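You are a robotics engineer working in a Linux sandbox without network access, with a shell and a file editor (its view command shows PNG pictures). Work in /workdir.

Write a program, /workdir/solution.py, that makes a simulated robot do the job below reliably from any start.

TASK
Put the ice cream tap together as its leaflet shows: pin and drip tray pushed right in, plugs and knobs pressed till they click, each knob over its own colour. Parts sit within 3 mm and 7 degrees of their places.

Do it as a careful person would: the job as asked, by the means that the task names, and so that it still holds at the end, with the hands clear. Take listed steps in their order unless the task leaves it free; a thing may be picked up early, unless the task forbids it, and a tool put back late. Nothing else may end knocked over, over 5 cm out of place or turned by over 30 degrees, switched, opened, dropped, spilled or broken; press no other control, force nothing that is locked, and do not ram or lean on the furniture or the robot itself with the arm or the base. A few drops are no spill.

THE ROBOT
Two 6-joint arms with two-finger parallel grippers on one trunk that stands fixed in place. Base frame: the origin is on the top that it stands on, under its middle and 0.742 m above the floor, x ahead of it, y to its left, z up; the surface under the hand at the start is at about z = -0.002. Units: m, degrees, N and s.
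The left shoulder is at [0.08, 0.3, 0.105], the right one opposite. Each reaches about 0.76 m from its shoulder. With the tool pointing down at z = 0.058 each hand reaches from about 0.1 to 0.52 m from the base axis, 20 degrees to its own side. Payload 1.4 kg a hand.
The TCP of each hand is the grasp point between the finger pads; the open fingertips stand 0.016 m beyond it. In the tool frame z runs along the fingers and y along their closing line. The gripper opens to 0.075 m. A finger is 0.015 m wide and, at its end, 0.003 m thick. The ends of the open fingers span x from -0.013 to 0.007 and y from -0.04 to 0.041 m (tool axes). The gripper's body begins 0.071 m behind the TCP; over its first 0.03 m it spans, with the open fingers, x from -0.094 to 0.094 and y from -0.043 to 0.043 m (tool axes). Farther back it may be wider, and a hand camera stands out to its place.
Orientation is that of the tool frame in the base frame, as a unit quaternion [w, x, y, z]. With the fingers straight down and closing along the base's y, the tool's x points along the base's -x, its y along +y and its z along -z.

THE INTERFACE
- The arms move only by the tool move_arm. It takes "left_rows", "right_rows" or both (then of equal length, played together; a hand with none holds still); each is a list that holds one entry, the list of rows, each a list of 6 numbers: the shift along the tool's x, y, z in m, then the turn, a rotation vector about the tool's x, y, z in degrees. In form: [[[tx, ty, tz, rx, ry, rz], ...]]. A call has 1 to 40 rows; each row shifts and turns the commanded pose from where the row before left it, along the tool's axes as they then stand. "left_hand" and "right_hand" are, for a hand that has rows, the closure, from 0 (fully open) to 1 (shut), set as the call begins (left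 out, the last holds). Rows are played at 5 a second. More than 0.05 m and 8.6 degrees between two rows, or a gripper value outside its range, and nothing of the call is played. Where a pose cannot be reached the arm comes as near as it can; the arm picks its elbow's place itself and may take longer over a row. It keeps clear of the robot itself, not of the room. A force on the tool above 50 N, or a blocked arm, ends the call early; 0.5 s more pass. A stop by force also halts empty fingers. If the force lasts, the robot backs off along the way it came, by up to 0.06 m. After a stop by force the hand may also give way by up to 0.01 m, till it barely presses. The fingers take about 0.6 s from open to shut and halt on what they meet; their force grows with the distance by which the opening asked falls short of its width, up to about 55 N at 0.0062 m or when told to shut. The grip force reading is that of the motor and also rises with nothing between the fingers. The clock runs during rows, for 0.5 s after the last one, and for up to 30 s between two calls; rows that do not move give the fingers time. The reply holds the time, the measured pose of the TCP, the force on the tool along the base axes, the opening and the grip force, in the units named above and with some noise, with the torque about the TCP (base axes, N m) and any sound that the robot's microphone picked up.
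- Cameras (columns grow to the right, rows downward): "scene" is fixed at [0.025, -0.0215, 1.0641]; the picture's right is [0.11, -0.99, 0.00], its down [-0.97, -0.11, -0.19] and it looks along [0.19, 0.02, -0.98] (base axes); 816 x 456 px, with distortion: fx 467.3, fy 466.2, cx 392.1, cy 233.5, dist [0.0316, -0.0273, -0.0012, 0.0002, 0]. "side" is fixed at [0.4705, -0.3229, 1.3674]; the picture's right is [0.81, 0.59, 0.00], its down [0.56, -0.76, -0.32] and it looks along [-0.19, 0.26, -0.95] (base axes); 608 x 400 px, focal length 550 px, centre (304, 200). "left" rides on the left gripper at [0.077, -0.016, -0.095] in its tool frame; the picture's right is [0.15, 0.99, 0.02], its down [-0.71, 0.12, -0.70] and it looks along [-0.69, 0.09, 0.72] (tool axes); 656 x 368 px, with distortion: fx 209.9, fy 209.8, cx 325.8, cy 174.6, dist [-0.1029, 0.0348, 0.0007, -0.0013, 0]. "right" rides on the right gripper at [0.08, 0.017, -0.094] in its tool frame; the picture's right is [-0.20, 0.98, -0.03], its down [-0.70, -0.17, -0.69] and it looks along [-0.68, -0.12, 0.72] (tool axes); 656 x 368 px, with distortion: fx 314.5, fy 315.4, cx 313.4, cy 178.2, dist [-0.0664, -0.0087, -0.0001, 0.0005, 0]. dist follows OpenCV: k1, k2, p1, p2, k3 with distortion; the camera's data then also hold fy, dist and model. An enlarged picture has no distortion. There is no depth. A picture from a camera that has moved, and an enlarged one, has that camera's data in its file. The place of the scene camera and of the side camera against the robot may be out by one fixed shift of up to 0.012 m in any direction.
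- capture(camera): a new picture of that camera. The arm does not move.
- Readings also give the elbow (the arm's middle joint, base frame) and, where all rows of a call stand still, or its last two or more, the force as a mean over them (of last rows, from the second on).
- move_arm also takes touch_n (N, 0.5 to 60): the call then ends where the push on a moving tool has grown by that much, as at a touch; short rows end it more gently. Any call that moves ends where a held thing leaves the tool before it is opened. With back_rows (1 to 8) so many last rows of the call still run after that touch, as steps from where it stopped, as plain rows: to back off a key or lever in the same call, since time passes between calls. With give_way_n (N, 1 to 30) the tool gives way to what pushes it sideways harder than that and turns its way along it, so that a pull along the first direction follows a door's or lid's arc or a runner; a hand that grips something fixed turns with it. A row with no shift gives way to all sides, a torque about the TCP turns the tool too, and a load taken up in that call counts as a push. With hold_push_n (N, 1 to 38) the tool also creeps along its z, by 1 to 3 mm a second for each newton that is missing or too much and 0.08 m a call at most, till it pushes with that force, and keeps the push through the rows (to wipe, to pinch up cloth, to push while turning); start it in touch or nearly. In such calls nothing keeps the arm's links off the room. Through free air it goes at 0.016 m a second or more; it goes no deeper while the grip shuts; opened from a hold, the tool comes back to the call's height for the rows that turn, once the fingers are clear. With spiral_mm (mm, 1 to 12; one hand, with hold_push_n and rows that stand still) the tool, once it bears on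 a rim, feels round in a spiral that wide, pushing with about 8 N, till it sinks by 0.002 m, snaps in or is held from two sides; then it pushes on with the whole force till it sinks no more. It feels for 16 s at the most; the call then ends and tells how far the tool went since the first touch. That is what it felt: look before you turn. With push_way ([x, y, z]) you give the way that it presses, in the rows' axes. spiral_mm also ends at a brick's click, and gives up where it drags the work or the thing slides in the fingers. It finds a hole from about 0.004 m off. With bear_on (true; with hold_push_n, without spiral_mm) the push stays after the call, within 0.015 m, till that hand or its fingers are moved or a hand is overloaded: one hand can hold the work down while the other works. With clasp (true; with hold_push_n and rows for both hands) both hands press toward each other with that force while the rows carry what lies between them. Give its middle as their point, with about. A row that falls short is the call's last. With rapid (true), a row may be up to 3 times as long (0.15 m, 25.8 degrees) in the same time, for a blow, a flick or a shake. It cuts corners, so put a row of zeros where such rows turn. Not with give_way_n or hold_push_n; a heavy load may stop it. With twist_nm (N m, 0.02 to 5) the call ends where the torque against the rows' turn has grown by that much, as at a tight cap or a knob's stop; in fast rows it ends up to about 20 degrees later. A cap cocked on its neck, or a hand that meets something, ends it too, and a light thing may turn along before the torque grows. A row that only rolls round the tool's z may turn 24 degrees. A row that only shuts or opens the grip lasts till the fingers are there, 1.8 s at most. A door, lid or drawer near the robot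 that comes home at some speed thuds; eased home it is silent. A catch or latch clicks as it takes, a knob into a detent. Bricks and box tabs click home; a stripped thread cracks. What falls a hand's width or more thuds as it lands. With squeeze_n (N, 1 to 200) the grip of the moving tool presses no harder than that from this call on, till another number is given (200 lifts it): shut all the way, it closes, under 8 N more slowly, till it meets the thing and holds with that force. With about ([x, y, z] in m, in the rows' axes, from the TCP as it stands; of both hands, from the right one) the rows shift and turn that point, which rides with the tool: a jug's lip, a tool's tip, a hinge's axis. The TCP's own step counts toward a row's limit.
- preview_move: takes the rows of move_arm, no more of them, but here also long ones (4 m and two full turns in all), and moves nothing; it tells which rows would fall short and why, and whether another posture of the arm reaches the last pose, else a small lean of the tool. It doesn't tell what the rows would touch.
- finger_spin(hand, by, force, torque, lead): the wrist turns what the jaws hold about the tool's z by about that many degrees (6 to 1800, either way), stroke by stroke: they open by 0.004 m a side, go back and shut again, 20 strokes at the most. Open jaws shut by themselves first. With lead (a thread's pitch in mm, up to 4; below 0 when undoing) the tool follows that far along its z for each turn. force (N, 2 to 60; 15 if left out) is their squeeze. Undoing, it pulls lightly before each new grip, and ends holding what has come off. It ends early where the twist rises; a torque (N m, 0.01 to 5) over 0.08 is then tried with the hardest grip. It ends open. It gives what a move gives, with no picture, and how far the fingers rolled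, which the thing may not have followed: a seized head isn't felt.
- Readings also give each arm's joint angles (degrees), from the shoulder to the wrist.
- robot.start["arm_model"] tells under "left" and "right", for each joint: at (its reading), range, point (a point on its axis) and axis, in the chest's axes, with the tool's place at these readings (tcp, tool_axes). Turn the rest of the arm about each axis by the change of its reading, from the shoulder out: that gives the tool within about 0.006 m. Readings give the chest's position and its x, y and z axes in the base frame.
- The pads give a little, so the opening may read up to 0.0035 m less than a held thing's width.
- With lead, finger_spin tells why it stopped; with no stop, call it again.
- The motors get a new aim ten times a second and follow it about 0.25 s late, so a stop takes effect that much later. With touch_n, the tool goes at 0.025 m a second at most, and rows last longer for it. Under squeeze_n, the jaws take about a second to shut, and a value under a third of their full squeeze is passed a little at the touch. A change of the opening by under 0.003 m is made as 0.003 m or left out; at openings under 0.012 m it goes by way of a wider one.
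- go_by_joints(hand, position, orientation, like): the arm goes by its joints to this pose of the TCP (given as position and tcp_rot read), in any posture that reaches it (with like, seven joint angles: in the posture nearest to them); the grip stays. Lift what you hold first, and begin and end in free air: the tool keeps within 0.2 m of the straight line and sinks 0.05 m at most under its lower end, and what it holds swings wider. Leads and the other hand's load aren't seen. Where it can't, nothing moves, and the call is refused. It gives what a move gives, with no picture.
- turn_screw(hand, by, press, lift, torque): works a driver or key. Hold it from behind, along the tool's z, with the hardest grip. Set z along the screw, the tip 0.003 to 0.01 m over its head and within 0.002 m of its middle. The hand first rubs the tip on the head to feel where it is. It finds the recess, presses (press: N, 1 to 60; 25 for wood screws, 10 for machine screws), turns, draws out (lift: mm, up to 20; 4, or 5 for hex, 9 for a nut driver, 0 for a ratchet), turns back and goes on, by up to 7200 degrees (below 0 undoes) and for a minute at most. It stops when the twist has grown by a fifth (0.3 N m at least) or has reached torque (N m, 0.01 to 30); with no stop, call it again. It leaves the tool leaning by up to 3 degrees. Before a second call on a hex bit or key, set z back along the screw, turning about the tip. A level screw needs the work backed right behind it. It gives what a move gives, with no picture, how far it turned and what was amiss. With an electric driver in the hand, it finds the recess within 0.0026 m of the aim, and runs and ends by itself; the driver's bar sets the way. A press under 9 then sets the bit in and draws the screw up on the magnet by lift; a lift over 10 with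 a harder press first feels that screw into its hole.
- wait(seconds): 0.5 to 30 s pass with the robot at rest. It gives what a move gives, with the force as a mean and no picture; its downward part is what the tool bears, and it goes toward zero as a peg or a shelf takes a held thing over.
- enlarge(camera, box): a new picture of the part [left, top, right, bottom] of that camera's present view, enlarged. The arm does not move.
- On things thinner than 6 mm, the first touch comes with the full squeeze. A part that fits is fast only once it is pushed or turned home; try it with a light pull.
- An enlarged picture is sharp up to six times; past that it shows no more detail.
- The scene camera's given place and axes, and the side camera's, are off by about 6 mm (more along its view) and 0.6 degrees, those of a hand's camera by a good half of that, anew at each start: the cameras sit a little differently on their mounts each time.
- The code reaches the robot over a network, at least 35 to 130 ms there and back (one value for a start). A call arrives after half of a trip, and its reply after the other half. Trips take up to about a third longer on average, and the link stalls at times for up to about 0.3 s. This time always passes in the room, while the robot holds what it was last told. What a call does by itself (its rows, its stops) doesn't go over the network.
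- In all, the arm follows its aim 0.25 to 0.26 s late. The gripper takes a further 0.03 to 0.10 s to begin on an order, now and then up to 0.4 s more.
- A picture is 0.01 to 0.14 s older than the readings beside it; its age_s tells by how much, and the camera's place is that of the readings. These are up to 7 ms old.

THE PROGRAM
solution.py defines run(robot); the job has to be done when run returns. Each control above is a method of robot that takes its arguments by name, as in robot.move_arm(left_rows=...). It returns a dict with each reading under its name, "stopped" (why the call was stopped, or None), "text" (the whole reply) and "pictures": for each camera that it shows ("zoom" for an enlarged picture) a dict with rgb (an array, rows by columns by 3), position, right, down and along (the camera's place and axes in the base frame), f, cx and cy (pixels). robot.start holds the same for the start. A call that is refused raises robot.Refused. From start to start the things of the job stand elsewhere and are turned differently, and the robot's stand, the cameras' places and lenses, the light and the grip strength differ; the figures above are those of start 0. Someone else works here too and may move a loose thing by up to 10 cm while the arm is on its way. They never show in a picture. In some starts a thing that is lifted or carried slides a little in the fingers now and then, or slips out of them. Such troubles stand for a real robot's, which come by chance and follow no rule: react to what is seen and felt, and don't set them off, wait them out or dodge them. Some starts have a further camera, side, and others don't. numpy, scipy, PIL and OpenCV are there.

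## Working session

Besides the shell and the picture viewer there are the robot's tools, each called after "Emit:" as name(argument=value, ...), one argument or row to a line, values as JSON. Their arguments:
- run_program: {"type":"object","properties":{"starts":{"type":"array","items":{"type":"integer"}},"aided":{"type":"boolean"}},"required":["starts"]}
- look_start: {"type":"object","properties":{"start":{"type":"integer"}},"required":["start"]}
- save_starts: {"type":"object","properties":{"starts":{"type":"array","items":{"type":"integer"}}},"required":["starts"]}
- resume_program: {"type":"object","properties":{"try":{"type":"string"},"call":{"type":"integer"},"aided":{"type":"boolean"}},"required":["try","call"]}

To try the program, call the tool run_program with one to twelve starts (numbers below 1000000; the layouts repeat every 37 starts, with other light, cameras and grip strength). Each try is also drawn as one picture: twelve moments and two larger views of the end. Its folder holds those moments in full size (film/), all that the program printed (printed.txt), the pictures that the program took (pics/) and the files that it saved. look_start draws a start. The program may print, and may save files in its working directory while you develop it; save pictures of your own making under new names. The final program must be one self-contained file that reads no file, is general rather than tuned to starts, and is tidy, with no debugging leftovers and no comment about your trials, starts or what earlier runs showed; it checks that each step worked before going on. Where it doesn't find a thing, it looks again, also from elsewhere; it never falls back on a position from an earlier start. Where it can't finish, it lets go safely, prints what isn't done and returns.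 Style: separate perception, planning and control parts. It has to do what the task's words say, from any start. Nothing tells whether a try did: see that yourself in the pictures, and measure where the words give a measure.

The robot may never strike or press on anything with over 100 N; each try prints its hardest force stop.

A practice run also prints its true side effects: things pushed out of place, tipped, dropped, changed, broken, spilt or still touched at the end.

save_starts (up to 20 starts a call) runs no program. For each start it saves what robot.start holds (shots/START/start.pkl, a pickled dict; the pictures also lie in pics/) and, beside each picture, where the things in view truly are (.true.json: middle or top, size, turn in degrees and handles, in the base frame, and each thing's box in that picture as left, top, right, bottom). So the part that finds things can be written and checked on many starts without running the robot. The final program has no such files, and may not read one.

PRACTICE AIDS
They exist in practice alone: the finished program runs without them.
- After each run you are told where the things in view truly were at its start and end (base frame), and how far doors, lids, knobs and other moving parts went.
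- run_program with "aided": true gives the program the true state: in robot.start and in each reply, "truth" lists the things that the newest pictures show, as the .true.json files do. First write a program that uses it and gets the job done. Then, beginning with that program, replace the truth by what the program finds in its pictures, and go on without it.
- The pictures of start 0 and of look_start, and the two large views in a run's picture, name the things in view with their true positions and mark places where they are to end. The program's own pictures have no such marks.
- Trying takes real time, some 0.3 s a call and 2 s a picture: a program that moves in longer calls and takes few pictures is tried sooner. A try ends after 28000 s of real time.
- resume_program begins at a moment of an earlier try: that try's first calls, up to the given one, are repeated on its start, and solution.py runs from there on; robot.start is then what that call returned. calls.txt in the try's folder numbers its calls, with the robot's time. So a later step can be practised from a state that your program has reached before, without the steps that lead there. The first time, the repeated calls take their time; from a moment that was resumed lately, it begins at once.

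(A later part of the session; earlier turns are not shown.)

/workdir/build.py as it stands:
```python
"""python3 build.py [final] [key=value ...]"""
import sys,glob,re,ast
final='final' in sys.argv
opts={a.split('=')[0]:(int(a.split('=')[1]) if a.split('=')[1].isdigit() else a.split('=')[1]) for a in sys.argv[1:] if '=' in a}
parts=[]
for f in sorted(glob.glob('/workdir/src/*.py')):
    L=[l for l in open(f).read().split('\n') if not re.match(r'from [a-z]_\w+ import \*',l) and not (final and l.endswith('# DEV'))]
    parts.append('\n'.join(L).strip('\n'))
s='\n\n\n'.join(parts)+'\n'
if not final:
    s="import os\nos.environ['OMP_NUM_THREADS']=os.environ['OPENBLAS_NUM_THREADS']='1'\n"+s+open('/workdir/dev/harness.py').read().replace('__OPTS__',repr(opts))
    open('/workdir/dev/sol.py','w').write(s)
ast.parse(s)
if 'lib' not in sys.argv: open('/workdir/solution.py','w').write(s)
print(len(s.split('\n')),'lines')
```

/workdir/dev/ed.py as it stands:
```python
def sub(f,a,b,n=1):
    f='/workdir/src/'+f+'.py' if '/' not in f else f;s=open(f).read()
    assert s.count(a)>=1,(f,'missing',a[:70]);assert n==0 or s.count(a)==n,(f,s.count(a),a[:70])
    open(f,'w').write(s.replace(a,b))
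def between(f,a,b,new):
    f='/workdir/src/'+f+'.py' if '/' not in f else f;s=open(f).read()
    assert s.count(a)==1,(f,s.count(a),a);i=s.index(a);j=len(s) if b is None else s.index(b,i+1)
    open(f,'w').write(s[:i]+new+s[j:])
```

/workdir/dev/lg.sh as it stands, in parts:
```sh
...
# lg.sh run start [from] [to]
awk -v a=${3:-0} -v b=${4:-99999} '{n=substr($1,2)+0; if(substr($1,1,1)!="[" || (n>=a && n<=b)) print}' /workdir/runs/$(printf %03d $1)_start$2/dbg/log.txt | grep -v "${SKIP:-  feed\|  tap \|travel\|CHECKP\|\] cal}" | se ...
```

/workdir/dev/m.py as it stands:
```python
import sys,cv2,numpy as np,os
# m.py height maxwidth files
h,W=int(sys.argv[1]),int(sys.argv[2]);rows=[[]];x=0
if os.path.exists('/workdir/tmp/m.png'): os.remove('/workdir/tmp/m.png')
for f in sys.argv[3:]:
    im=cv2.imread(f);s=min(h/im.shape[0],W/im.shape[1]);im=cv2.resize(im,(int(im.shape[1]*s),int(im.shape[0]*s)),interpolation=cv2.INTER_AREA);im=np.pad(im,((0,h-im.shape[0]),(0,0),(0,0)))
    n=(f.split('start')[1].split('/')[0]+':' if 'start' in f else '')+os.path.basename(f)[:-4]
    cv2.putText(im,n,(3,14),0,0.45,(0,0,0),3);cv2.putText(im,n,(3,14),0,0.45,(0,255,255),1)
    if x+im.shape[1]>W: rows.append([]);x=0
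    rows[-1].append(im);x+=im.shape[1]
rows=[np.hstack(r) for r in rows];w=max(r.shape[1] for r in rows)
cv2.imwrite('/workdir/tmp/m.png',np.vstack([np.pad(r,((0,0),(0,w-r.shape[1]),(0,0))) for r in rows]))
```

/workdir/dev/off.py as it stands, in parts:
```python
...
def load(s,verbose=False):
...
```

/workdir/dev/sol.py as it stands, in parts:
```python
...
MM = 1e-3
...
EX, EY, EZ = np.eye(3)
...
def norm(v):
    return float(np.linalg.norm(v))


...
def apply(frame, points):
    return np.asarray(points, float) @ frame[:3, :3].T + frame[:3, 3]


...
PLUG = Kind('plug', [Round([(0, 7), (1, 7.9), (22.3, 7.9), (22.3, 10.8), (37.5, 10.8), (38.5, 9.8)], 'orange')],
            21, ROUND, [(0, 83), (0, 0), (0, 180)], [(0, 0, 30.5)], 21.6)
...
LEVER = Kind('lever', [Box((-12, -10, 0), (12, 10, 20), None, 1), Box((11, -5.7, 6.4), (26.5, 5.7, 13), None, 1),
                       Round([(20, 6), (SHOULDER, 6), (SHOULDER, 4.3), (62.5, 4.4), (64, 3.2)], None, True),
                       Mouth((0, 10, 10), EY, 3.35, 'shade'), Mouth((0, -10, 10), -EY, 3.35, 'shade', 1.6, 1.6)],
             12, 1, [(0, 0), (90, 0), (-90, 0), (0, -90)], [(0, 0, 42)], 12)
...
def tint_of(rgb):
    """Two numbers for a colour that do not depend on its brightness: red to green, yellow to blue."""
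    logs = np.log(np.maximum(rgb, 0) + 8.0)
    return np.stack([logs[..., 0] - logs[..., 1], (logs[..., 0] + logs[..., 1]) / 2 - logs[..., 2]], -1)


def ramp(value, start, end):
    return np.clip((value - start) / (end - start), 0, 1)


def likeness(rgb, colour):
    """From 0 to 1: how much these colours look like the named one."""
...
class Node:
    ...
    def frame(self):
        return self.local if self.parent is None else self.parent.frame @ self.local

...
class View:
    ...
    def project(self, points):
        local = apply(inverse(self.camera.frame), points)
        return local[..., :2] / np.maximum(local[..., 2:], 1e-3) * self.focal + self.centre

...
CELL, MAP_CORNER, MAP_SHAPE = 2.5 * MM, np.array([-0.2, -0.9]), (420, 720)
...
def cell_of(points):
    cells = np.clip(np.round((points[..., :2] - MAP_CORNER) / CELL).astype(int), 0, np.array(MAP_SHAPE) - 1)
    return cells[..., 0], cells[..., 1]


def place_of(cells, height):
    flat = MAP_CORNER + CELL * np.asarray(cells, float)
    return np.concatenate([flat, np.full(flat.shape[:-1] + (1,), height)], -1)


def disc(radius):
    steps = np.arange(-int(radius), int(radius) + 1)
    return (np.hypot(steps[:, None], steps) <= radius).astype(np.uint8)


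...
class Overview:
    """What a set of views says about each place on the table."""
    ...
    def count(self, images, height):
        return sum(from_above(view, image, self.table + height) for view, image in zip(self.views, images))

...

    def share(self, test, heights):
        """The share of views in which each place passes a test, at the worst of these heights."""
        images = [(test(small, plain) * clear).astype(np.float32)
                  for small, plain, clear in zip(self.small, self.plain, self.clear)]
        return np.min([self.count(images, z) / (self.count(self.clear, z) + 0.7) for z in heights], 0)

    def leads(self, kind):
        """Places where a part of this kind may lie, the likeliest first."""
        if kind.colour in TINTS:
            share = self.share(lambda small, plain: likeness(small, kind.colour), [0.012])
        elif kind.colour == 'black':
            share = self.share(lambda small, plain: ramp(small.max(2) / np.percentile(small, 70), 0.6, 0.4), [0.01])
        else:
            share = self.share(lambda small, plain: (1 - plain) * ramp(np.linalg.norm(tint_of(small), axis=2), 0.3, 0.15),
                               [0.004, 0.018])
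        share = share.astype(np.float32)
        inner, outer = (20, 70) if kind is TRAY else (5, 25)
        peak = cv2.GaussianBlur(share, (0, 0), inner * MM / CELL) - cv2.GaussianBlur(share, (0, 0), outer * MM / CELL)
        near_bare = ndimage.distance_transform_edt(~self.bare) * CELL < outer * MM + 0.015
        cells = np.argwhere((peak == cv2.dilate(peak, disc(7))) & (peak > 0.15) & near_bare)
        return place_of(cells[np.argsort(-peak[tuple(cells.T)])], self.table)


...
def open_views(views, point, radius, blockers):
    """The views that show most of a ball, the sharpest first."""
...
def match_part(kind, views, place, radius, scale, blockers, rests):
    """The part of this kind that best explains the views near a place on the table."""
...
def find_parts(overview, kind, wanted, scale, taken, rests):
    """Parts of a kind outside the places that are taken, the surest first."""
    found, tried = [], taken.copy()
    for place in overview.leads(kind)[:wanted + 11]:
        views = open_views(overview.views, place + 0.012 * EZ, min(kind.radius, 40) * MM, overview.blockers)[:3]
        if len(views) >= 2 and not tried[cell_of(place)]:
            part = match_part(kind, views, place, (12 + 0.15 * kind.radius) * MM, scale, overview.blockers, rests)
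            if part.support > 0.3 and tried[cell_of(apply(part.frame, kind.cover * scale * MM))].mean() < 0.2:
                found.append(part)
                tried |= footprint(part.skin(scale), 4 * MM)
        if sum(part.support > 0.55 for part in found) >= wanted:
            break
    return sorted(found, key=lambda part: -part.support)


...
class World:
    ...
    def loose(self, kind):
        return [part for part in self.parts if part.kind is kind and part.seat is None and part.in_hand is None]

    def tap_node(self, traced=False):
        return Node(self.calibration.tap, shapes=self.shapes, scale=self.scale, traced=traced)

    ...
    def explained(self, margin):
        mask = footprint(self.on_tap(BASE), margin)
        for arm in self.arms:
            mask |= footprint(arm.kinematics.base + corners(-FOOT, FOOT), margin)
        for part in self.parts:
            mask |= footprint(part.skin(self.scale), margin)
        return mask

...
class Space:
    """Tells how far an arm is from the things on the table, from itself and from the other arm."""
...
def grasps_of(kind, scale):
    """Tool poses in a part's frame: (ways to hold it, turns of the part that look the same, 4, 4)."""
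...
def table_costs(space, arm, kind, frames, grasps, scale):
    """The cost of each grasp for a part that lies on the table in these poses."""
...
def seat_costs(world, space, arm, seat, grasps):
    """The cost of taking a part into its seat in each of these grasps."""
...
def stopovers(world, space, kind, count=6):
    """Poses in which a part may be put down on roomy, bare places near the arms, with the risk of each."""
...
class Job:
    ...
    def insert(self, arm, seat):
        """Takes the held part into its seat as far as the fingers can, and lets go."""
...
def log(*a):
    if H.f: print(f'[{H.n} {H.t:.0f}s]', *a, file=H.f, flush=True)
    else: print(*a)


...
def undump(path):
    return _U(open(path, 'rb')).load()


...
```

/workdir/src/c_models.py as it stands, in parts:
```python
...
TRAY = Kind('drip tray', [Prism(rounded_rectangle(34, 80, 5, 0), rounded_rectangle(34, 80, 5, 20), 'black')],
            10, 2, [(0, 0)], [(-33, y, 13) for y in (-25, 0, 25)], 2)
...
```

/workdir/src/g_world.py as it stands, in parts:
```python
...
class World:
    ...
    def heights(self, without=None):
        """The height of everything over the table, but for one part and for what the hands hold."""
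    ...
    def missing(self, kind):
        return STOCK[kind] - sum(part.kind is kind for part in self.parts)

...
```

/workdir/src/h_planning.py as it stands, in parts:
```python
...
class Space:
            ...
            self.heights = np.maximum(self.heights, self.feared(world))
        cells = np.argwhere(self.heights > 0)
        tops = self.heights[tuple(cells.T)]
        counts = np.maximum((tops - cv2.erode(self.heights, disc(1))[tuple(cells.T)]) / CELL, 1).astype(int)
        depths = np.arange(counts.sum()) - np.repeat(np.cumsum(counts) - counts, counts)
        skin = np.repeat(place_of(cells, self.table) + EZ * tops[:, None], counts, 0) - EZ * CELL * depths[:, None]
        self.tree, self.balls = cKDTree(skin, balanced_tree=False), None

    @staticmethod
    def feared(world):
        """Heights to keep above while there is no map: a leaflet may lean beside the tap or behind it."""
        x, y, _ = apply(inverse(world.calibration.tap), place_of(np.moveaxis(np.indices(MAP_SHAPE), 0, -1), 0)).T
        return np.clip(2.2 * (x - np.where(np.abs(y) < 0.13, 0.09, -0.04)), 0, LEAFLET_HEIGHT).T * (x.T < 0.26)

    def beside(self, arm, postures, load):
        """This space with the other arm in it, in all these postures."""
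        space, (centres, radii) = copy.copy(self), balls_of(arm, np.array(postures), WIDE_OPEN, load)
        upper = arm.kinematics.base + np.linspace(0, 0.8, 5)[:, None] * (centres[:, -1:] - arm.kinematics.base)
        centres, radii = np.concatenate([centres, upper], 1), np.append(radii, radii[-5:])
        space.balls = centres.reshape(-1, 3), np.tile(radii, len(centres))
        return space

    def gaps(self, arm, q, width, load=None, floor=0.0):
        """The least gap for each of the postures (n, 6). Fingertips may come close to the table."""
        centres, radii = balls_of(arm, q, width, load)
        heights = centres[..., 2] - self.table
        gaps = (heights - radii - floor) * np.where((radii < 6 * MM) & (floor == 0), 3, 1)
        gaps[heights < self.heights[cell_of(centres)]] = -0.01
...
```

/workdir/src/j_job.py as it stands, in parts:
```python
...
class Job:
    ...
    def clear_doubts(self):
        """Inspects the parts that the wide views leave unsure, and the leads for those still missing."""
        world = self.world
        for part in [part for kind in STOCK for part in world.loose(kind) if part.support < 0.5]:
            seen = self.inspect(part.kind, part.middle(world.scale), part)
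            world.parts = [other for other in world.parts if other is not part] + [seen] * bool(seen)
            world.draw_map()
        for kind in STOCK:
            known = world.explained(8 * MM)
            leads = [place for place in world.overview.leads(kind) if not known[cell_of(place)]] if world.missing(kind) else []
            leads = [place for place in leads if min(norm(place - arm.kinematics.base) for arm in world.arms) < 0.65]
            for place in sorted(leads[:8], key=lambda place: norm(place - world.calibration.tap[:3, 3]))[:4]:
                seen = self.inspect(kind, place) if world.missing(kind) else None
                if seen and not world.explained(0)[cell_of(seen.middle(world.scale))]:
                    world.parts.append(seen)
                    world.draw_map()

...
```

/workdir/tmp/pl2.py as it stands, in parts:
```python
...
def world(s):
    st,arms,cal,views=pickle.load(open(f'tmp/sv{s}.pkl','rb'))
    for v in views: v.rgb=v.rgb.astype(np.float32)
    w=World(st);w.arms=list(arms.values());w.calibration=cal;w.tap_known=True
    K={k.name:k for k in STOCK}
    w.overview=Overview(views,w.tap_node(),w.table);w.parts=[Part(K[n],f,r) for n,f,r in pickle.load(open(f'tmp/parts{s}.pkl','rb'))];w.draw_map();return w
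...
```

View /workdir/tmp/m.png

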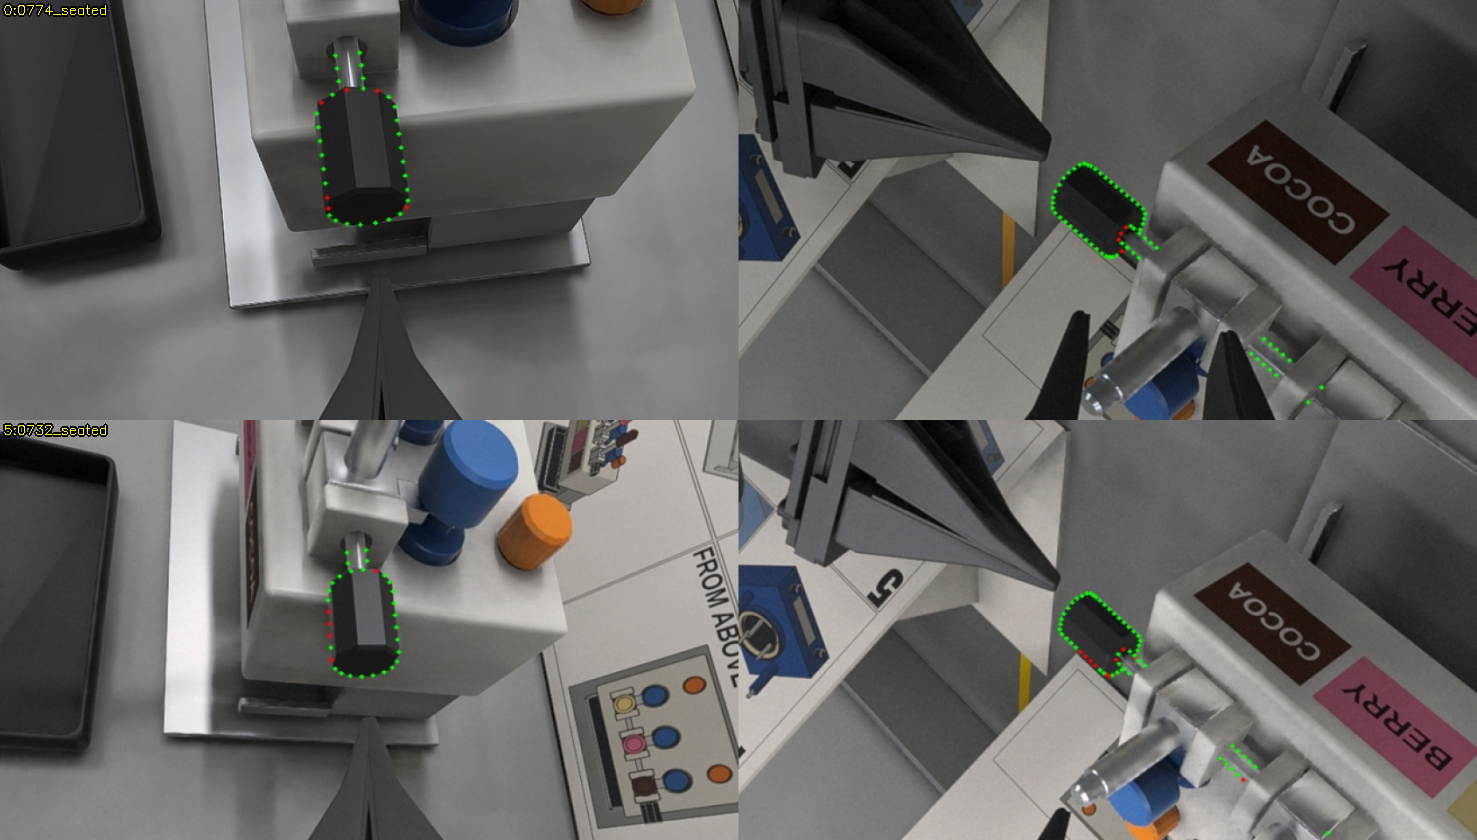

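```bash
cd /workdir && for s in 2 7 9; do echo == $s; grep "transfer\|SETBACK\|stock" runs/015_start$s/dbg/log.txt | sed 's/  */ /g' | cut -c1-230; ls runs/015_start$s/dbg/*ck.pkl | xargs -n1 basename | tr '\n' ' '; done; python3 dev/m.py 308 1530 $(ls runs/015_start2/dbg/*map.png | head -1) $(ls runs/015_start7/dbg/*map.png | head -1) $(ls runs/015_start9/dbg/*map.png | head -1)
```

```text
== 2
[56 122s] stock [('drip ', 0.59), ('valve', 0.79), ('valve', 0.74), ('valve', 0.71), ('plug', 0.73), ('plug', 0.65), ('vanil', 0.59), ('berry', 0.69), ('cocoa', 0.67), ('pin', 0.55), ('lever', 0.48), ('lever', 0.48), ('lever', 0.3
[84 214s] transfer valve [ 0. -55. 62.6] right 1.1 lean 30 False
[131 269s] transfer valve [ 0. 0. 62.6] right 0.9 lean 30 False
[182 337s] transfer valve [ 0. 55. 62.6] left 1.0 lean 30 False
[238 403s] transfer plug [40. 55. 92.3] left 2.7 lean -50 False
[321 505s] SETBACK the plug cannot be brought to its seat
[370 611s] stock [('valve', 0.79), ('valve', 0.74), ('valve', 0.71), ('plug', 0.73), ('drip ', 0.49), ('plug', 0.68), ('vanil', 0.64), ('berry', 0.57), ('cocoa', 0.74), ('pin', 0.55), ('lever', 0.59), ('lever', 0.49), ('lever', 0.
[398 709s] transfer plug [ 40. -55. 92.3] left 7.2 lean 60 False
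[463 802s] transfer lever [-33. 55. 114.6] left 4.3 lean -15 [ 0.122 0.095 -0.01 ]
[494 850s] transfer lever [-33. 55. 114.6] left 0.8 lean 30 False
[578 936s] transfer lever [-33. 0. 114.6] right 3.5 lean -15 False
[622 994s] SETBACK a part is not in sight
[671 1098s] stock [('valve', 0.79), ('valve', 0.74), ('valve', 0.71), ('plug', 0.73), ('plug', 0.68), ('lever', 0.59), ('lever', 0.63), ('drip ', 0.54), ('vanil', 0.55), ('berry', 0.65), ('cocoa', 0.78), ('pin', 0.56)]
[687 1159s] SETBACK a part is not in sight
0084_ck.pkl 0131_ck.pkl 0182_ck.pkl 0238_ck.pkl 0298_ck.pkl 0321_ck.pkl 0398_ck.pkl 0440_ck.pkl 0463_ck.pkl 0578_ck.pkl 0622_ck.pkl 0687_ck.pkl == 7
[56 122s] stock [('drip ', 0.42), ('valve', 0.79), ('valve', 0.75), ('valve', 0.7), ('plug', 0.75), ('plug', 0.65), ('vanil', 0.68), ('berry', 0.72), ('cocoa', 0.77), ('pin', 0.58), ('lever', 0.53), ('lever', 0.52), ('lever', 0.33
[80 218s] transfer valve [ 0. -55. 62.6] right 0.7 lean 30 False
[133 284s] transfer valve [ 0. 0. 62.6] right 0.7 lean 30 False
[184 348s] transfer valve [ 0. 55. 62.6] right 0.9 lean 30 False
[237 413s] transfer plug [40. 55. 92.3] left 7.3 lean -100 [0.166 0.098 0.005]
[266 459s] transfer plug [40. 55. 92.3] left 2.3 lean 90 False
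[332 553s] SETBACK the plug cannot be brought to its seat
[381 653s] stock [('valve', 0.79), ('valve', 0.75), ('valve', 0.7), ('plug', 0.75), ('drip ', 0.53), ('plug', 0.65), ('vanil', 0.68), ('berry', 0.6), ('cocoa', 0.8), ('pin', 0.55), ('lever', 0.56), ('lever', 0.54), ('lever', 0.34)
[401 739s] SETBACK the plug cannot be brought to its seat
[449 840s] stock [('valve', 0.79), ('valve', 0.75), ('valve', 0.7), ('plug', 0.75), ('drip ', 0.45), ('plug', 0.67), ('vanil', 0.64), ('berry', 0.72), ('cocoa', 0.81), ('pin', 0.58), ('lever', 0.51), ('lever', 0.47), ('lever', 0.3
[478 940s] SETBACK the plug cannot be brought to its seat
0080_ck.pkl 0133_ck.pkl 0184_ck.pkl 0237_ck.pkl 0309_ck.pkl 0332_ck.pkl 0401_ck.pkl 0478_ck.pkl == 9
[56 119s] stock [('drip ', 0.8), ('valve', 0.8), ('valve', 0.8), ('valve', 0.76), ('plug', 0.63), ('plug', 0.55), ('vanil', 0.51), ('berry', 0.8), ('cocoa', 0.7), ('pin', 0.59), ('lever', 0.64), ('lever', 0.53), ('lever', 0.45)]
[60 153s] transfer valve [ 0. -55. 62.6] right 1.0 lean 30 False
[108 217s] transfer valve [ 0. 0. 62.6] left 1.3 lean 40 False
[161 279s] transfer valve [ 0. 55. 62.6] left 1.1 lean 30 False
[212 332s] transfer plug [40. 55. 92.3] left 3.1 lean 70 False
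[275 416s] SETBACK the plug cannot be brought to its seat
[324 520s] stock [('valve', 0.8), ('valve', 0.8), ('valve', 0.76), ('plug', 0.55), ('drip ', 0.82), ('plug', 0.65), ('vanil', 0.42), ('berry', 0.71), ('cocoa', 0.63), ('pin', 0.56), ('lever', 0.53), ('lever', 0.52), ('lever', 0.49
[332 555s] SETBACK the plug cannot be brought to its seat
[379 658s] stock [('valve', 0.8), ('valve', 0.8), ('valve', 0.76), ('plug', 0.55), ('drip ', 0.41), ('plug', 0.65), ('vanil', 0.52), ('berry', 0.7), ('cocoa', 0.69), ('pin', 0.53), ('lever', 0.59), ('lever', 0.57), ('lever', 0.51)
[383 695s] SETBACK the plug cannot be brought to its seat
0060_ck.pkl 0108_ck.pkl 0161_ck.pkl 0212_ck.pkl 0253_ck.pkl 0275_ck.pkl 0332_ck.pkl 0383_ck.pkl 
```

View /workdir/tmp/m.png

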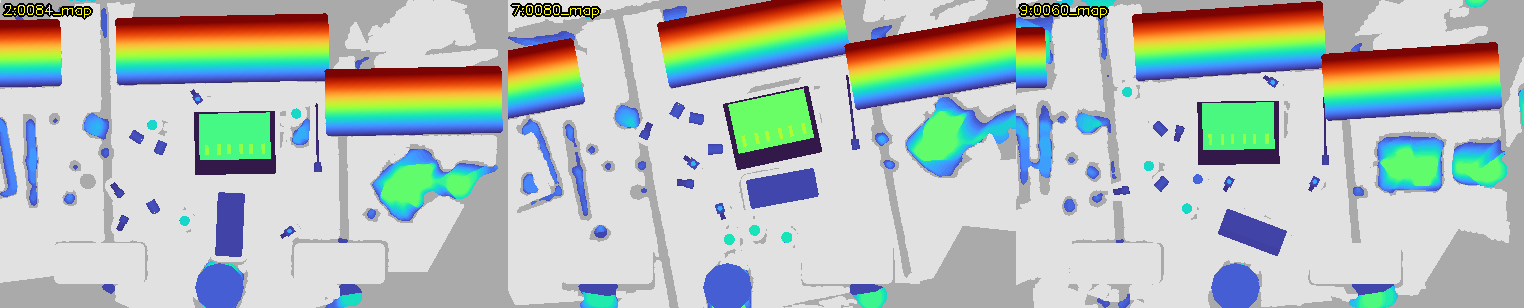

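```bash
cd /workdir && cat > tmp/p.py <<'E'
import sys;sys.path.insert(0,'/workdir/dev')
from sol import *
for f in ('2/dbg/0321','7/dbg/0332','9/dbg/0275'):
    job=undump(f'runs/015_start{f}_ck.pkl');w=job.world
    seat=[s for s in job.steps[1] if not s.part][0];g=grasps_of(PLUG,w.scale);sp=Space(w);part=w.loose(PLUG)[0]
    L=np.arange(-180,180,10)
    def sh(n,c): print(n,{int(l):round(float(x),1) for l,x in zip(L,c) if np.isfinite(x)})
    print(f,part.rest,part.frame[:3,3],part.frame[:3,2])
    st=stopovers(w,sp,PLUG);print(len(st),np.unique(np.array([apply(s[0],PLUG.middle*MM*w.scale)[:2] for s in st]).round(2),axis=0).tolist())
    for a in w.arms:
        sh(a.hand+' pick',table_costs(Space(w,part),a,PLUG,part.frame,g,w.scale).min(1))
        sh(a.hand+' seat',seat_costs(w,sp,a,seat,g).min(1))
        sh(a.hand+' stop',table_costs(sp,a,PLUG,np.array([s[0] for s in st]),g,w.scale).min((0,2)))
E
python3 tmp/p.py | cut -c1-330
```

```text
2/dbg/0321 0 [ 0.143  0.252 -0.002] [ 0.895 -0.428  0.122]
72 [[-0.01, -0.13], [0.0, 0.12], [0.06, -0.12], [0.07, 0.11], [0.21, -0.14], [0.27, 0.12]]
left pick {}
left seat {-30: 4.6, 40: 3.0, 50: 2.1, 60: 2.8, 70: 3.5}
left stop {-180: 1.8, -170: 2.6, -160: 3.7, -150: 4.9, -120: 3.7, -110: 0.8, -100: 0.6, -90: 0.4, -80: 0.4, -70: 0.5, -60: 0.7, -50: 0.9, -40: 0.6, -30: 0.3, -20: 0.1, -10: 0.1, 0: 0.1, 10: 0.1, 20: 0.1, 30: 0.2, 40: 0.3, 50: 0.6, 60: 0.7, 70: 0.5, 80: 0.4, 90: 0.4, 100: 0.6, 110: 0.8, 120: 1.0, 130: 1.7, 150: 4.9, 160: 3.7, 170
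right pick {}
right seat {-50: 3.2, -40: 2.0, -30: 2.4, -20: 2.8, -10: 3.8, 20: 1.0, 30: 1.1, 40: 1.2, 50: 2.0, 60: 2.1, 70: 2.4}
right stop {-180: 1.8, -170: 2.6, -160: 3.7, -150: 4.9, -120: 3.7, -110: 0.8, -100: 0.6, -90: 0.4, -80: 0.4, -70: 0.5, -60: 0.7, -50: 0.9, -40: 0.6, -30: 0.2, -20: 0.1, -10: 0.1, 0: 0.1, 10: 0.1, 20: 0.1, 30: 0.2, 40: 0.3, 50: 0.7, 60: 0.7, 70: 0.5, 80: 0.4, 90: 0.4, 100: 0.6, 110: 0.8, 120: 1.0, 130: 2.2, 150: 4.9, 160: 3.7, 17
7/dbg/0332 0 [0.41  0.193 0.005] [-0.903  0.412  0.122]
72 [[0.05, -0.12], [0.05, 0.09], [0.06, -0.12], [0.12, 0.08], [0.22, 0.1], [0.23, -0.31], [0.26, 0.02]]
left pick {}
left seat {80: 2.6, 90: 6.6}
left stop {-180: 1.2, -170: 1.8, -160: 2.5, -150: 3.2, -140: 3.9, -120: 3.0, -110: 0.5, -100: 0.4, -90: 0.3, -80: 0.3, -70: 0.4, -60: 0.5, -50: 0.6, -40: 0.5, -30: 0.2, -20: 0.1, -10: 0.1, 0: 0.1, 10: 0.1, 20: 0.1, 30: 0.2, 40: 0.3, 50: 0.6, 60: 0.5, 70: 0.4, 80: 0.3, 90: 0.3, 100: 0.4, 110: 0.5, 120: 0.7, 130: 1.9, 150: 3.2, 16
right pick {}
right seat {-50: 5.2, -30: 5.0, 20: 1.1, 30: 0.9, 40: 0.9, 50: 1.4, 60: 2.1, 70: 2.8}
right stop {-180: 1.2, -170: 1.8, -160: 2.5, -150: 3.2, -140: 3.9, -120: 3.0, -110: 0.6, -100: 0.4, -90: 0.3, -80: 0.3, -70: 0.4, -60: 0.5, -50: 0.6, -40: 0.5, -30: 0.2, -20: 0.1, -10: 0.1, 0: 0.1, 10: 0.1, 20: 0.1, 30: 0.2, 40: 0.3, 50: 0.5, 60: 0.5, 70: 0.4, 80: 0.3, 90: 0.3, 100: 0.4, 110: 0.5, 120: 0.7, 130: 1.4, 150: 3.3, 1
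9/dbg/0275 0 [0.366 0.148 0.004] [ 0.952 -0.28   0.121]
72 [[0.02, -0.12], [0.02, 0.12], [0.09, 0.1], [0.18, 0.17], [0.21, -0.13], [0.24, -0.07]]
left pick {}
left seat {40: 3.3, 50: 1.8, 60: 2.6, 70: 3.4}
left stop {-180: 1.7, -170: 2.5, -160: 3.5, -150: 4.7, -120: 3.6, -110: 0.7, -100: 0.6, -90: 0.4, -80: 0.4, -70: 0.5, -60: 0.7, -50: 0.8, -40: 0.6, -30: 0.3, -20: 0.1, -10: 0.1, 0: 0.1, 10: 0.1, 20: 0.1, 30: 0.2, 40: 0.4, 50: 1.0, 60: 0.7, 70: 0.5, 80: 0.4, 90: 0.4, 100: 0.6, 110: 0.7, 120: 0.9, 130: 5.6, 150: 4.7, 160: 3.5, 170
right pick {}
right seat {-60: 5.4, -50: 2.5, -40: 2.5, -30: 3.0, -20: 3.3, 20: 1.7, 30: 1.1, 40: 1.1, 50: 1.7, 60: 2.5, 70: 2.7, 80: 3.8, 90: 3.9}
right stop {-180: 1.7, -170: 2.5, -160: 3.5, -150: 4.7, -120: 3.6, -110: 0.8, -100: 0.6, -90: 0.4, -80: 0.4, -70: 0.5, -60: 0.7, -50: 0.8, -40: 0.7, -30: 0.3, -20: 0.1, -10: 0.1, 0: 0.1, 10: 0.1, 20: 0.1, 30: 0.2, 40: 0.3, 50: 0.6, 60: 0.7, 70: 0.5, 80: 0.4, 90: 0.4, 100: 0.5, 110: 0.7, 120: 0.9, 130: 1.7, 150: 4.7, 160: 3.5, 17
```

```bash
cd /workdir && for s in 2 7; do grep "recognise \(lever\|drip\)" runs/015_start$s/dbg/log.txt | sed 's/  */ /g; s/array//; s/np.float64//g' | cut -c1-75 | tr '\n' ';'; echo; done
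```

```text
[60 155s] recognise lever 0.59 0 [0.471 0.054 0.002] (0.59, ([-1.9, -0.3, -;[64 166s] recognise lever 0.67 0 [ 0.141 -0.175 0.002] (0.67, ([-0.6, 0.6, ;[68 177s] recognise lever 0.22 3 [0.22 0.377 0.003] (0.16, ([ 7. , 7.3, 11.;[72 187s] recognise lever 0.28 2 [0.338 0.285 0.001] None;[76 196s] recognise lever 0.25 0 [0.394 0.324 0.002] None;[80 205s] recognise lever 0.19 1 [ 0.557 -0.343 0.001] None;[84 214s] recognise lever 0.18 1 [ 0.578 -0.36 0. ] None;[374 639s] recognise drip tray 0.5 0 [ 0.152 -0.028 -0. ] (0.35, ([-1.5, 12;[378 649s] recognise lever 0.63 0 [0.472 0.054 0.002] (0.63, ([-1.1, -1.1, ;[382 662s] recognise lever 0.21 3 [0.222 0.374 0.002] (0.16, ([ 10.7, 5.9, ;[386 673s] recognise lever 0.33 2 [ 0.339 0.285 -0. ] None;[390 686s] recognise lever 0.22 3 [0.084 0.196 0.002] None;[394 697s] recognise lever 0.18 0 [ 0.19 -0.36 0.002] None;[398 709s] recognise lever 0.21 3 [0.042 0.195 0.002] None;[468 818s] recognise lever 0.58 0 [0.472 0.056 0.002] (0.58, ([ 1.7, 1.2, -;[498 858s] recognise lever 0.66 0 [0.124 0.094 0.001] (0.66, ([ 1.7, -0.8, ;[581 942s] recognise lever 0.74 0 [ 0.141 -0.175 0.002] (0.71, ([-0. , 1.3,;[675 1128s] recognise lever 0.26 3 [ 0.524 -0.235 0.002] None;[679 1138s] recognise lever 0.29 2 [0.34 0.283 0.001] None;[683 1150s] recognise lever 0.21 3 [ 0.032 -0.195 0.002] None;[687 1159s] recognise lever 0.23 0 [ 0.183 -0.368 0.003] None;
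[60 155s] recognise drip tray 0.42 0 [ 0.248 -0.137 0.006] (0.34, ([-1.3, 2;[64 168s] recognise lever 0.26 3 [0.132 0.324 0.009] (0.13, ([ -4.1, 1.7, 1;[68 186s] recognise lever 0.17 1 [ 0.306 -0.406 0.007] None;[72 196s] recognise lever 0.24 1 [0.306 0.212 0.007] None;[76 206s] recognise lever 0.26 2 [0.416 0.257 0.007] None;[80 218s] recognise lever 0.18 2 [0.655 0.274 0.007] None;[385 692s] recognise lever 0.25 3 [0.133 0.323 0.01 ] (0.14, ([ -4.3, 3.6, ;[389 709s] recognise lever 0.17 1 [ 0.305 -0.404 0.009] None;[393 720s] recognise lever 0.24 1 [0.307 0.212 0.008] None;[397 730s] recognise lever 0.23 1 [0.415 0.266 0.008] None;[401 739s] recognise lever 0.2 0 [ 0.33 -0.513 0.011] None;[453 870s] recognise drip tray 0.63 0 [ 0.246 -0.125 0.007] (0.39, ([ -0.5,;[458 884s] recognise lever 0.74 0 [0.308 0.086 0.011] (0.74, ([-1.7, 1.2, 0;[462 897s] recognise lever 0.17 0 [0.381 0.391 0.011] (0.17, ([-0.1, -0.4, ;[466 908s] recognise lever 0.16 3 [ 0.659 -0.313 0.01 ] None;[470 919s] recognise lever 0.19 3 [ 0.335 -0.397 0.01 ] None;[474 930s] recognise lever 0.24 1 [0.306 0.212 0.008] None;[478 940s] recognise lever 0.25 2 [0.416 0.259 0.008] None;
```

```bash
cd /workdir && cat > tmp/l.py <<'E'
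import sys;sys.path.insert(0,'/workdir/dev')
from sol import *
import sol
ims=[]
for f,p in (('2/dbg/0056',(.366,-.194)),('7/dbg/0056',(.381,-.384))):
    w,views=undump(f'runs/015_start{f}_survey.pkl')
    o=Overview(views,w.tap_node(),w.table);p=np.array([*p,w.table])
    L=o.leads(LEVER);d=np.linalg.norm(L-p,axis=1);print(len(L),d.argmin(),d.min(),L[:14,:2].round(2).tolist())
    vs=open_views(views,p+.012*EZ,.04,o.blockers)
    print([round(match_part(LEVER,vs[:3],x,.02,w.scale,o.blockers,[0]).support,2) for x in (p,L[d.argmin()])])
    row=[]
    for v in (vs*5)[:5]:
        c=v.project(p+.03*EZ);h=int(v.focal*.08/norm(v.camera.frame[:3,3]-p))
        row.append(cv2.resize(cv2.getRectSubPix(np.clip(v.rgb[...,::-1],0,255).astype(np.uint8),(2*h,2*h),tuple(map(float,c))),(260,260)))
    ims.append(np.hstack(row))
cv2.imwrite('tmp/m.png',np.vstack(ims))
E
python3 tmp/l.py
```

```text
148 48 0.0069462219947248605 [[0.22, 0.37], [0.29, -0.25], [0.18, -0.38], [0.49, 0.06], [0.1, 0.4], [0.42, 0.48], [0.34, 0.29], [0.15, -0.18], [0.56, -0.35], [0.57, -0.38], [0.7, 0.29], [0.38, 0.3], [0.23, -0.06], [0.43, 0.06]]
[0.55, 0.54]
162 25 0.009192388155425075 [[0.31, 0.22], [0.3, -0.41], [0.21, 0.02], [0.08, 0.4], [0.67, 0.27], [0.32, 0.1], [0.15, 0.31], [0.49, -0.2], [0.35, -0.32], [0.3, 0.07], [0.46, -0.0], [0.5, -0.3], [0.42, 0.11], [0.45, -0.31]]
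[0.53, 0.53]
```

View /workdir/tmp/m.png

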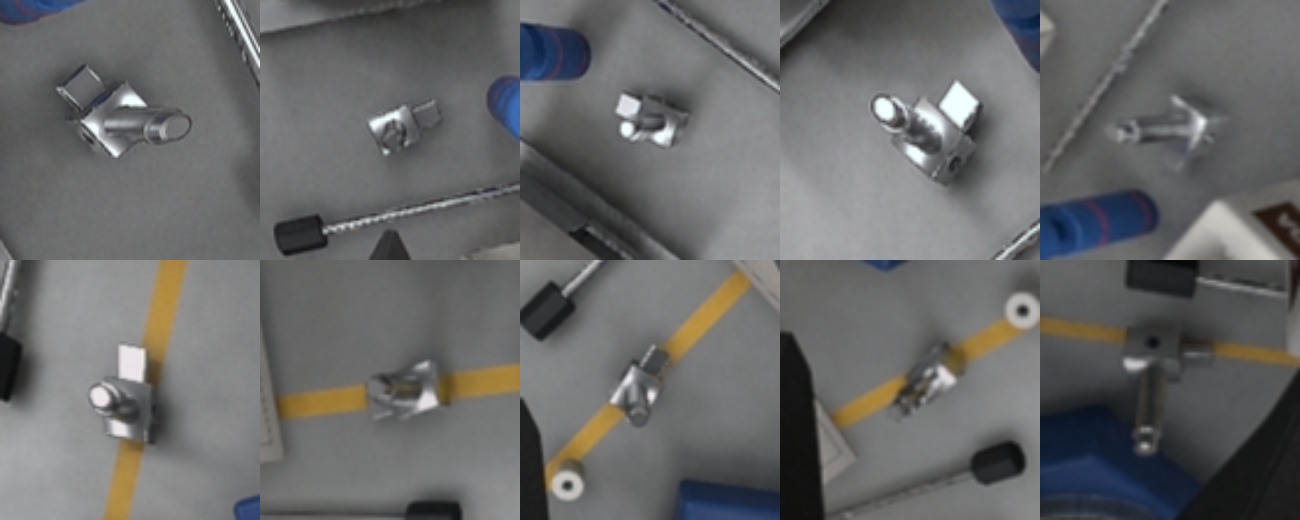

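```bash
cd /workdir && ls runs/01[0-5]*/dbg/*survey.pkl runs/008*/dbg/*survey.pkl | sed 's/runs.//; s/.dbg//; s/_survey.pkl//' | tr '\n' ' '; ls shots/0/pics; python3 -c "
import json;print(str(json.load(open('shots/0/pics/000_scene.true.json')))[:500])"; df -h . | tail -1
```

```text
010_start0/0056 010_start5/0056 010_start7/0056 013_start0/0056 013_start0/0166 013_start0/0227 013_start2/0056 013_start2/0388 013_start2/0520 013_start5/0056 013_start5/0326 013_start5/0391 013_start7/0056 015_start0/0056 015_start0/0521 015_start2/0056 015_start2/0370 015_start2/0671 015_start5/0056 015_start7/0056 015_start7/0381 015_start7/0449 015_start9/0056 015_start9/0324 015_start9/0379 000_left.json
000_left.png
000_left.true.json
000_right.json
000_right.png
000_right.true.json
000_scene.json
000_scene.png
000_scene.true.json
000_side.json
000_side.png
000_side.true.json
{'time_s': 0.0, 'things': [{'name': 'draw valve', 'centre': [0.157, 0.192, 0.041], 'size': [0.026, 0.026, 0.085], 'yaw': -23.0, 'tilt': 0, 'foot_top_z': [-0.002, 0.083], 'box': [293, 248, 312, 264]}, {'name': 'draw lever', 'centre': [0.191, 0.241, 0.03], 'size': [0.02, 0.038, 0.063], 'yaw': 77.0, 'tilt': 0, 'foot_top_z': [-0.002, 0.061], 'box': [281, 232, 295, 250]}, {'name': 'draw valve', 'centre': [0.434, 0.16, 0.041], 'size': [0.026, 0.026, 0.085], 'yaw': 148.0, 'tilt': 0, 'foot_top_z': [-0.0
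/dev/vda        252G  7.6G   74G  10% /ls: cannot access 'runs/008*/dbg/*survey.pkl': No such file or directory
```

```bash
cd /workdir && cat > tmp/l.py <<'E'
import sys,json,glob;sys.path.insert(0,'/workdir/dev')
from sol import *
import sol
def truth(s,name):
    T={tuple(t['centre']) for f in glob.glob(f'shots/{s}/pics/*.true.json') for t in json.load(open(f))['things'] if t['name']==name}
    return np.array(list(T))
for s in (0,2,5,7,9):
    w,views=undump(f'runs/015_start{s}/dbg/0056_survey.pkl')
    o=Overview(views,w.tap_node(),w.table);P=truth(s,'draw lever');ex=w.explained(3*MM)
    grey=lambda small: ramp(np.linalg.norm(tint_of(small), axis=2), 0.3, 0.15)
    def busy(small,plain):
        g=np.log(small.mean(2)+20);return ramp(cv2.blur(np.abs(g-cv2.GaussianBlur(g,(0,0),2)),(5,5)),.015,.06)*grey(small)
    out=[]
    for test,hs,outer,k in ((lambda s,p:(1-p)*grey(s),[.004,.018],25,1),(lambda s,p:(1-p)*grey(s),[.006,.018,.035,.05],25,1),(lambda s,p:(1-p)*grey(s),[.006,.018,.035,.05],15,1),(busy,[.006,.018],25,1),(busy,[.008,.02,.035,.05],20,1),(busy,[.008,.02,.035,.055],12,1)):
        share=o.share(test,hs).astype(np.float32)*~ex
        peak=cv2.GaussianBlur(share,(0,0),(5 if len(hs)==2 else 3)*MM/CELL)-k*cv2.GaussianBlur(share,(0,0),outer*MM/CELL)
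        nb=ndimage.distance_transform_edt(~o.bare)*CELL<.04
        cells=np.argwhere((peak==cv2.dilate(peak,disc(7)))&(peak>.05)&nb&~ex);L=place_of(cells[np.argsort(-peak[tuple(cells.T)])],0)
        d=np.linalg.norm(L[None,:,:2]-P[:,None,:2],axis=2);out.append(np.where(d.min(1)<.025,d.argmin(1),-1).tolist())
    print(s,out)
E
python3 tmp/l.py
```

```text
0 [[10, 9, 1], [5, 4, 2], [10, 9, 7], [4, 5, 1], [1, 2, 0], [1, 3, 0]]
2 [[17, 44, 5], [7, 33, 2], [-1, 66, 8], [8, 11, 1], [4, 3, 0], [11, 6, 1]]
5 [[3, 1, 2], [1, 0, 2], [4, 1, 6], [2, 0, 1], [0, 1, 2], [0, 1, 2]]
7 [[6, 25, 4], [1, 10, 0], [21, 28, 11], [3, 7, 2], [2, 3, 0], [10, 7, 3]]
9 [[5, 0, -1], [1, 0, 2], [9, 7, 11], [2, 1, 3], [2, 0, 1], [3, 2, 1]]
```

```bash
cd /workdir && cat > tmp/e.py <<'E'
import sys;sys.path.insert(0,'dev')
from ed import *
between('f_table',"            share = self.share(lambda small, plain: likeness","        near_bare =",'''            share = self.share(lambda small: likeness(small, kind.colour), [0.012])[0]
        elif kind.colour == 'black':
            share = self.share(lambda small: ramp(small.max(2) / np.percentile(small, 70), 0.6, 0.4), [0.01])[0]
        else:
            shares = self.share(self.glitter, [0.008, 0.02, 0.035, 0.05])
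            share = shares.min(0) + 0.3 * shares[:2].min(0)
        share = (share * ~taken).astype(np.float32)
        inner, outer = {TRAY: (20, 70), LEVER: (3, 20)}.get(kind, (5, 25))
        peak = cv2.GaussianBlur(share, (0, 0), inner * MM / CELL) - cv2.GaussianBlur(share, (0, 0), outer * MM / CELL)
''')
sub('f_table',"    def leads(self, kind):\n        \"\"\"Places where a part of this kind may lie, the likeliest first.","    def leads(self, kind, taken):\n        \"\"\"Places outside those taken where a part of this kind may lie, the likeliest first.")
sub('f_table',"& (peak > 0.15) & near_bare)","& (peak > 0.12) & near_bare & ~taken)")
between('f_table',"    def share(self, test, heights):","    def leads(",'''    @staticmethod
    def glitter(small):
        logs = np.log(small.mean(2) + 20)
        detail = cv2.blur(np.abs(logs - cv2.GaussianBlur(logs, (0, 0), 2)), (5, 5))
        return ramp(detail, 0.015, 0.06) * ramp(np.linalg.norm(tint_of(small), axis=2), 0.3, 0.15)

    def share(self, test, heights):
        """The share of views in which each place passes a test, at each of these heights."""
        images = [(test(small) * clear).astype(np.float32) for small, clear in zip(self.small, self.clear)]
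        return np.array([self.count(images, z) / (self.count(self.clear, z) + 0.7) for z in heights])

''')
sub('f_table',"overview.leads(kind)[:wanted + 11]","overview.leads(kind, taken)[:wanted + 17]")
sub('f_table',"part.support > 0.55 for part in found","part.support > 0.5 for part in found")
sub('j_job','''            known = world.explained(8 * MM)
            leads = [place for place in world.overview.leads(kind) if not known[cell_of(place)]] if world.missing(kind) else []
''','''            leads = world.overview.leads(kind, world.explained(8 * MM)) if world.missing(kind) else []
''')
E
python3 tmp/e.py; python3 build.py lib; python3 dev/m.py 400 1500 runs/015_start7/dbg/0060_rec.jpg runs/015_start2/dbg/0374_rec.jpg
```

```text
2575 lines
```

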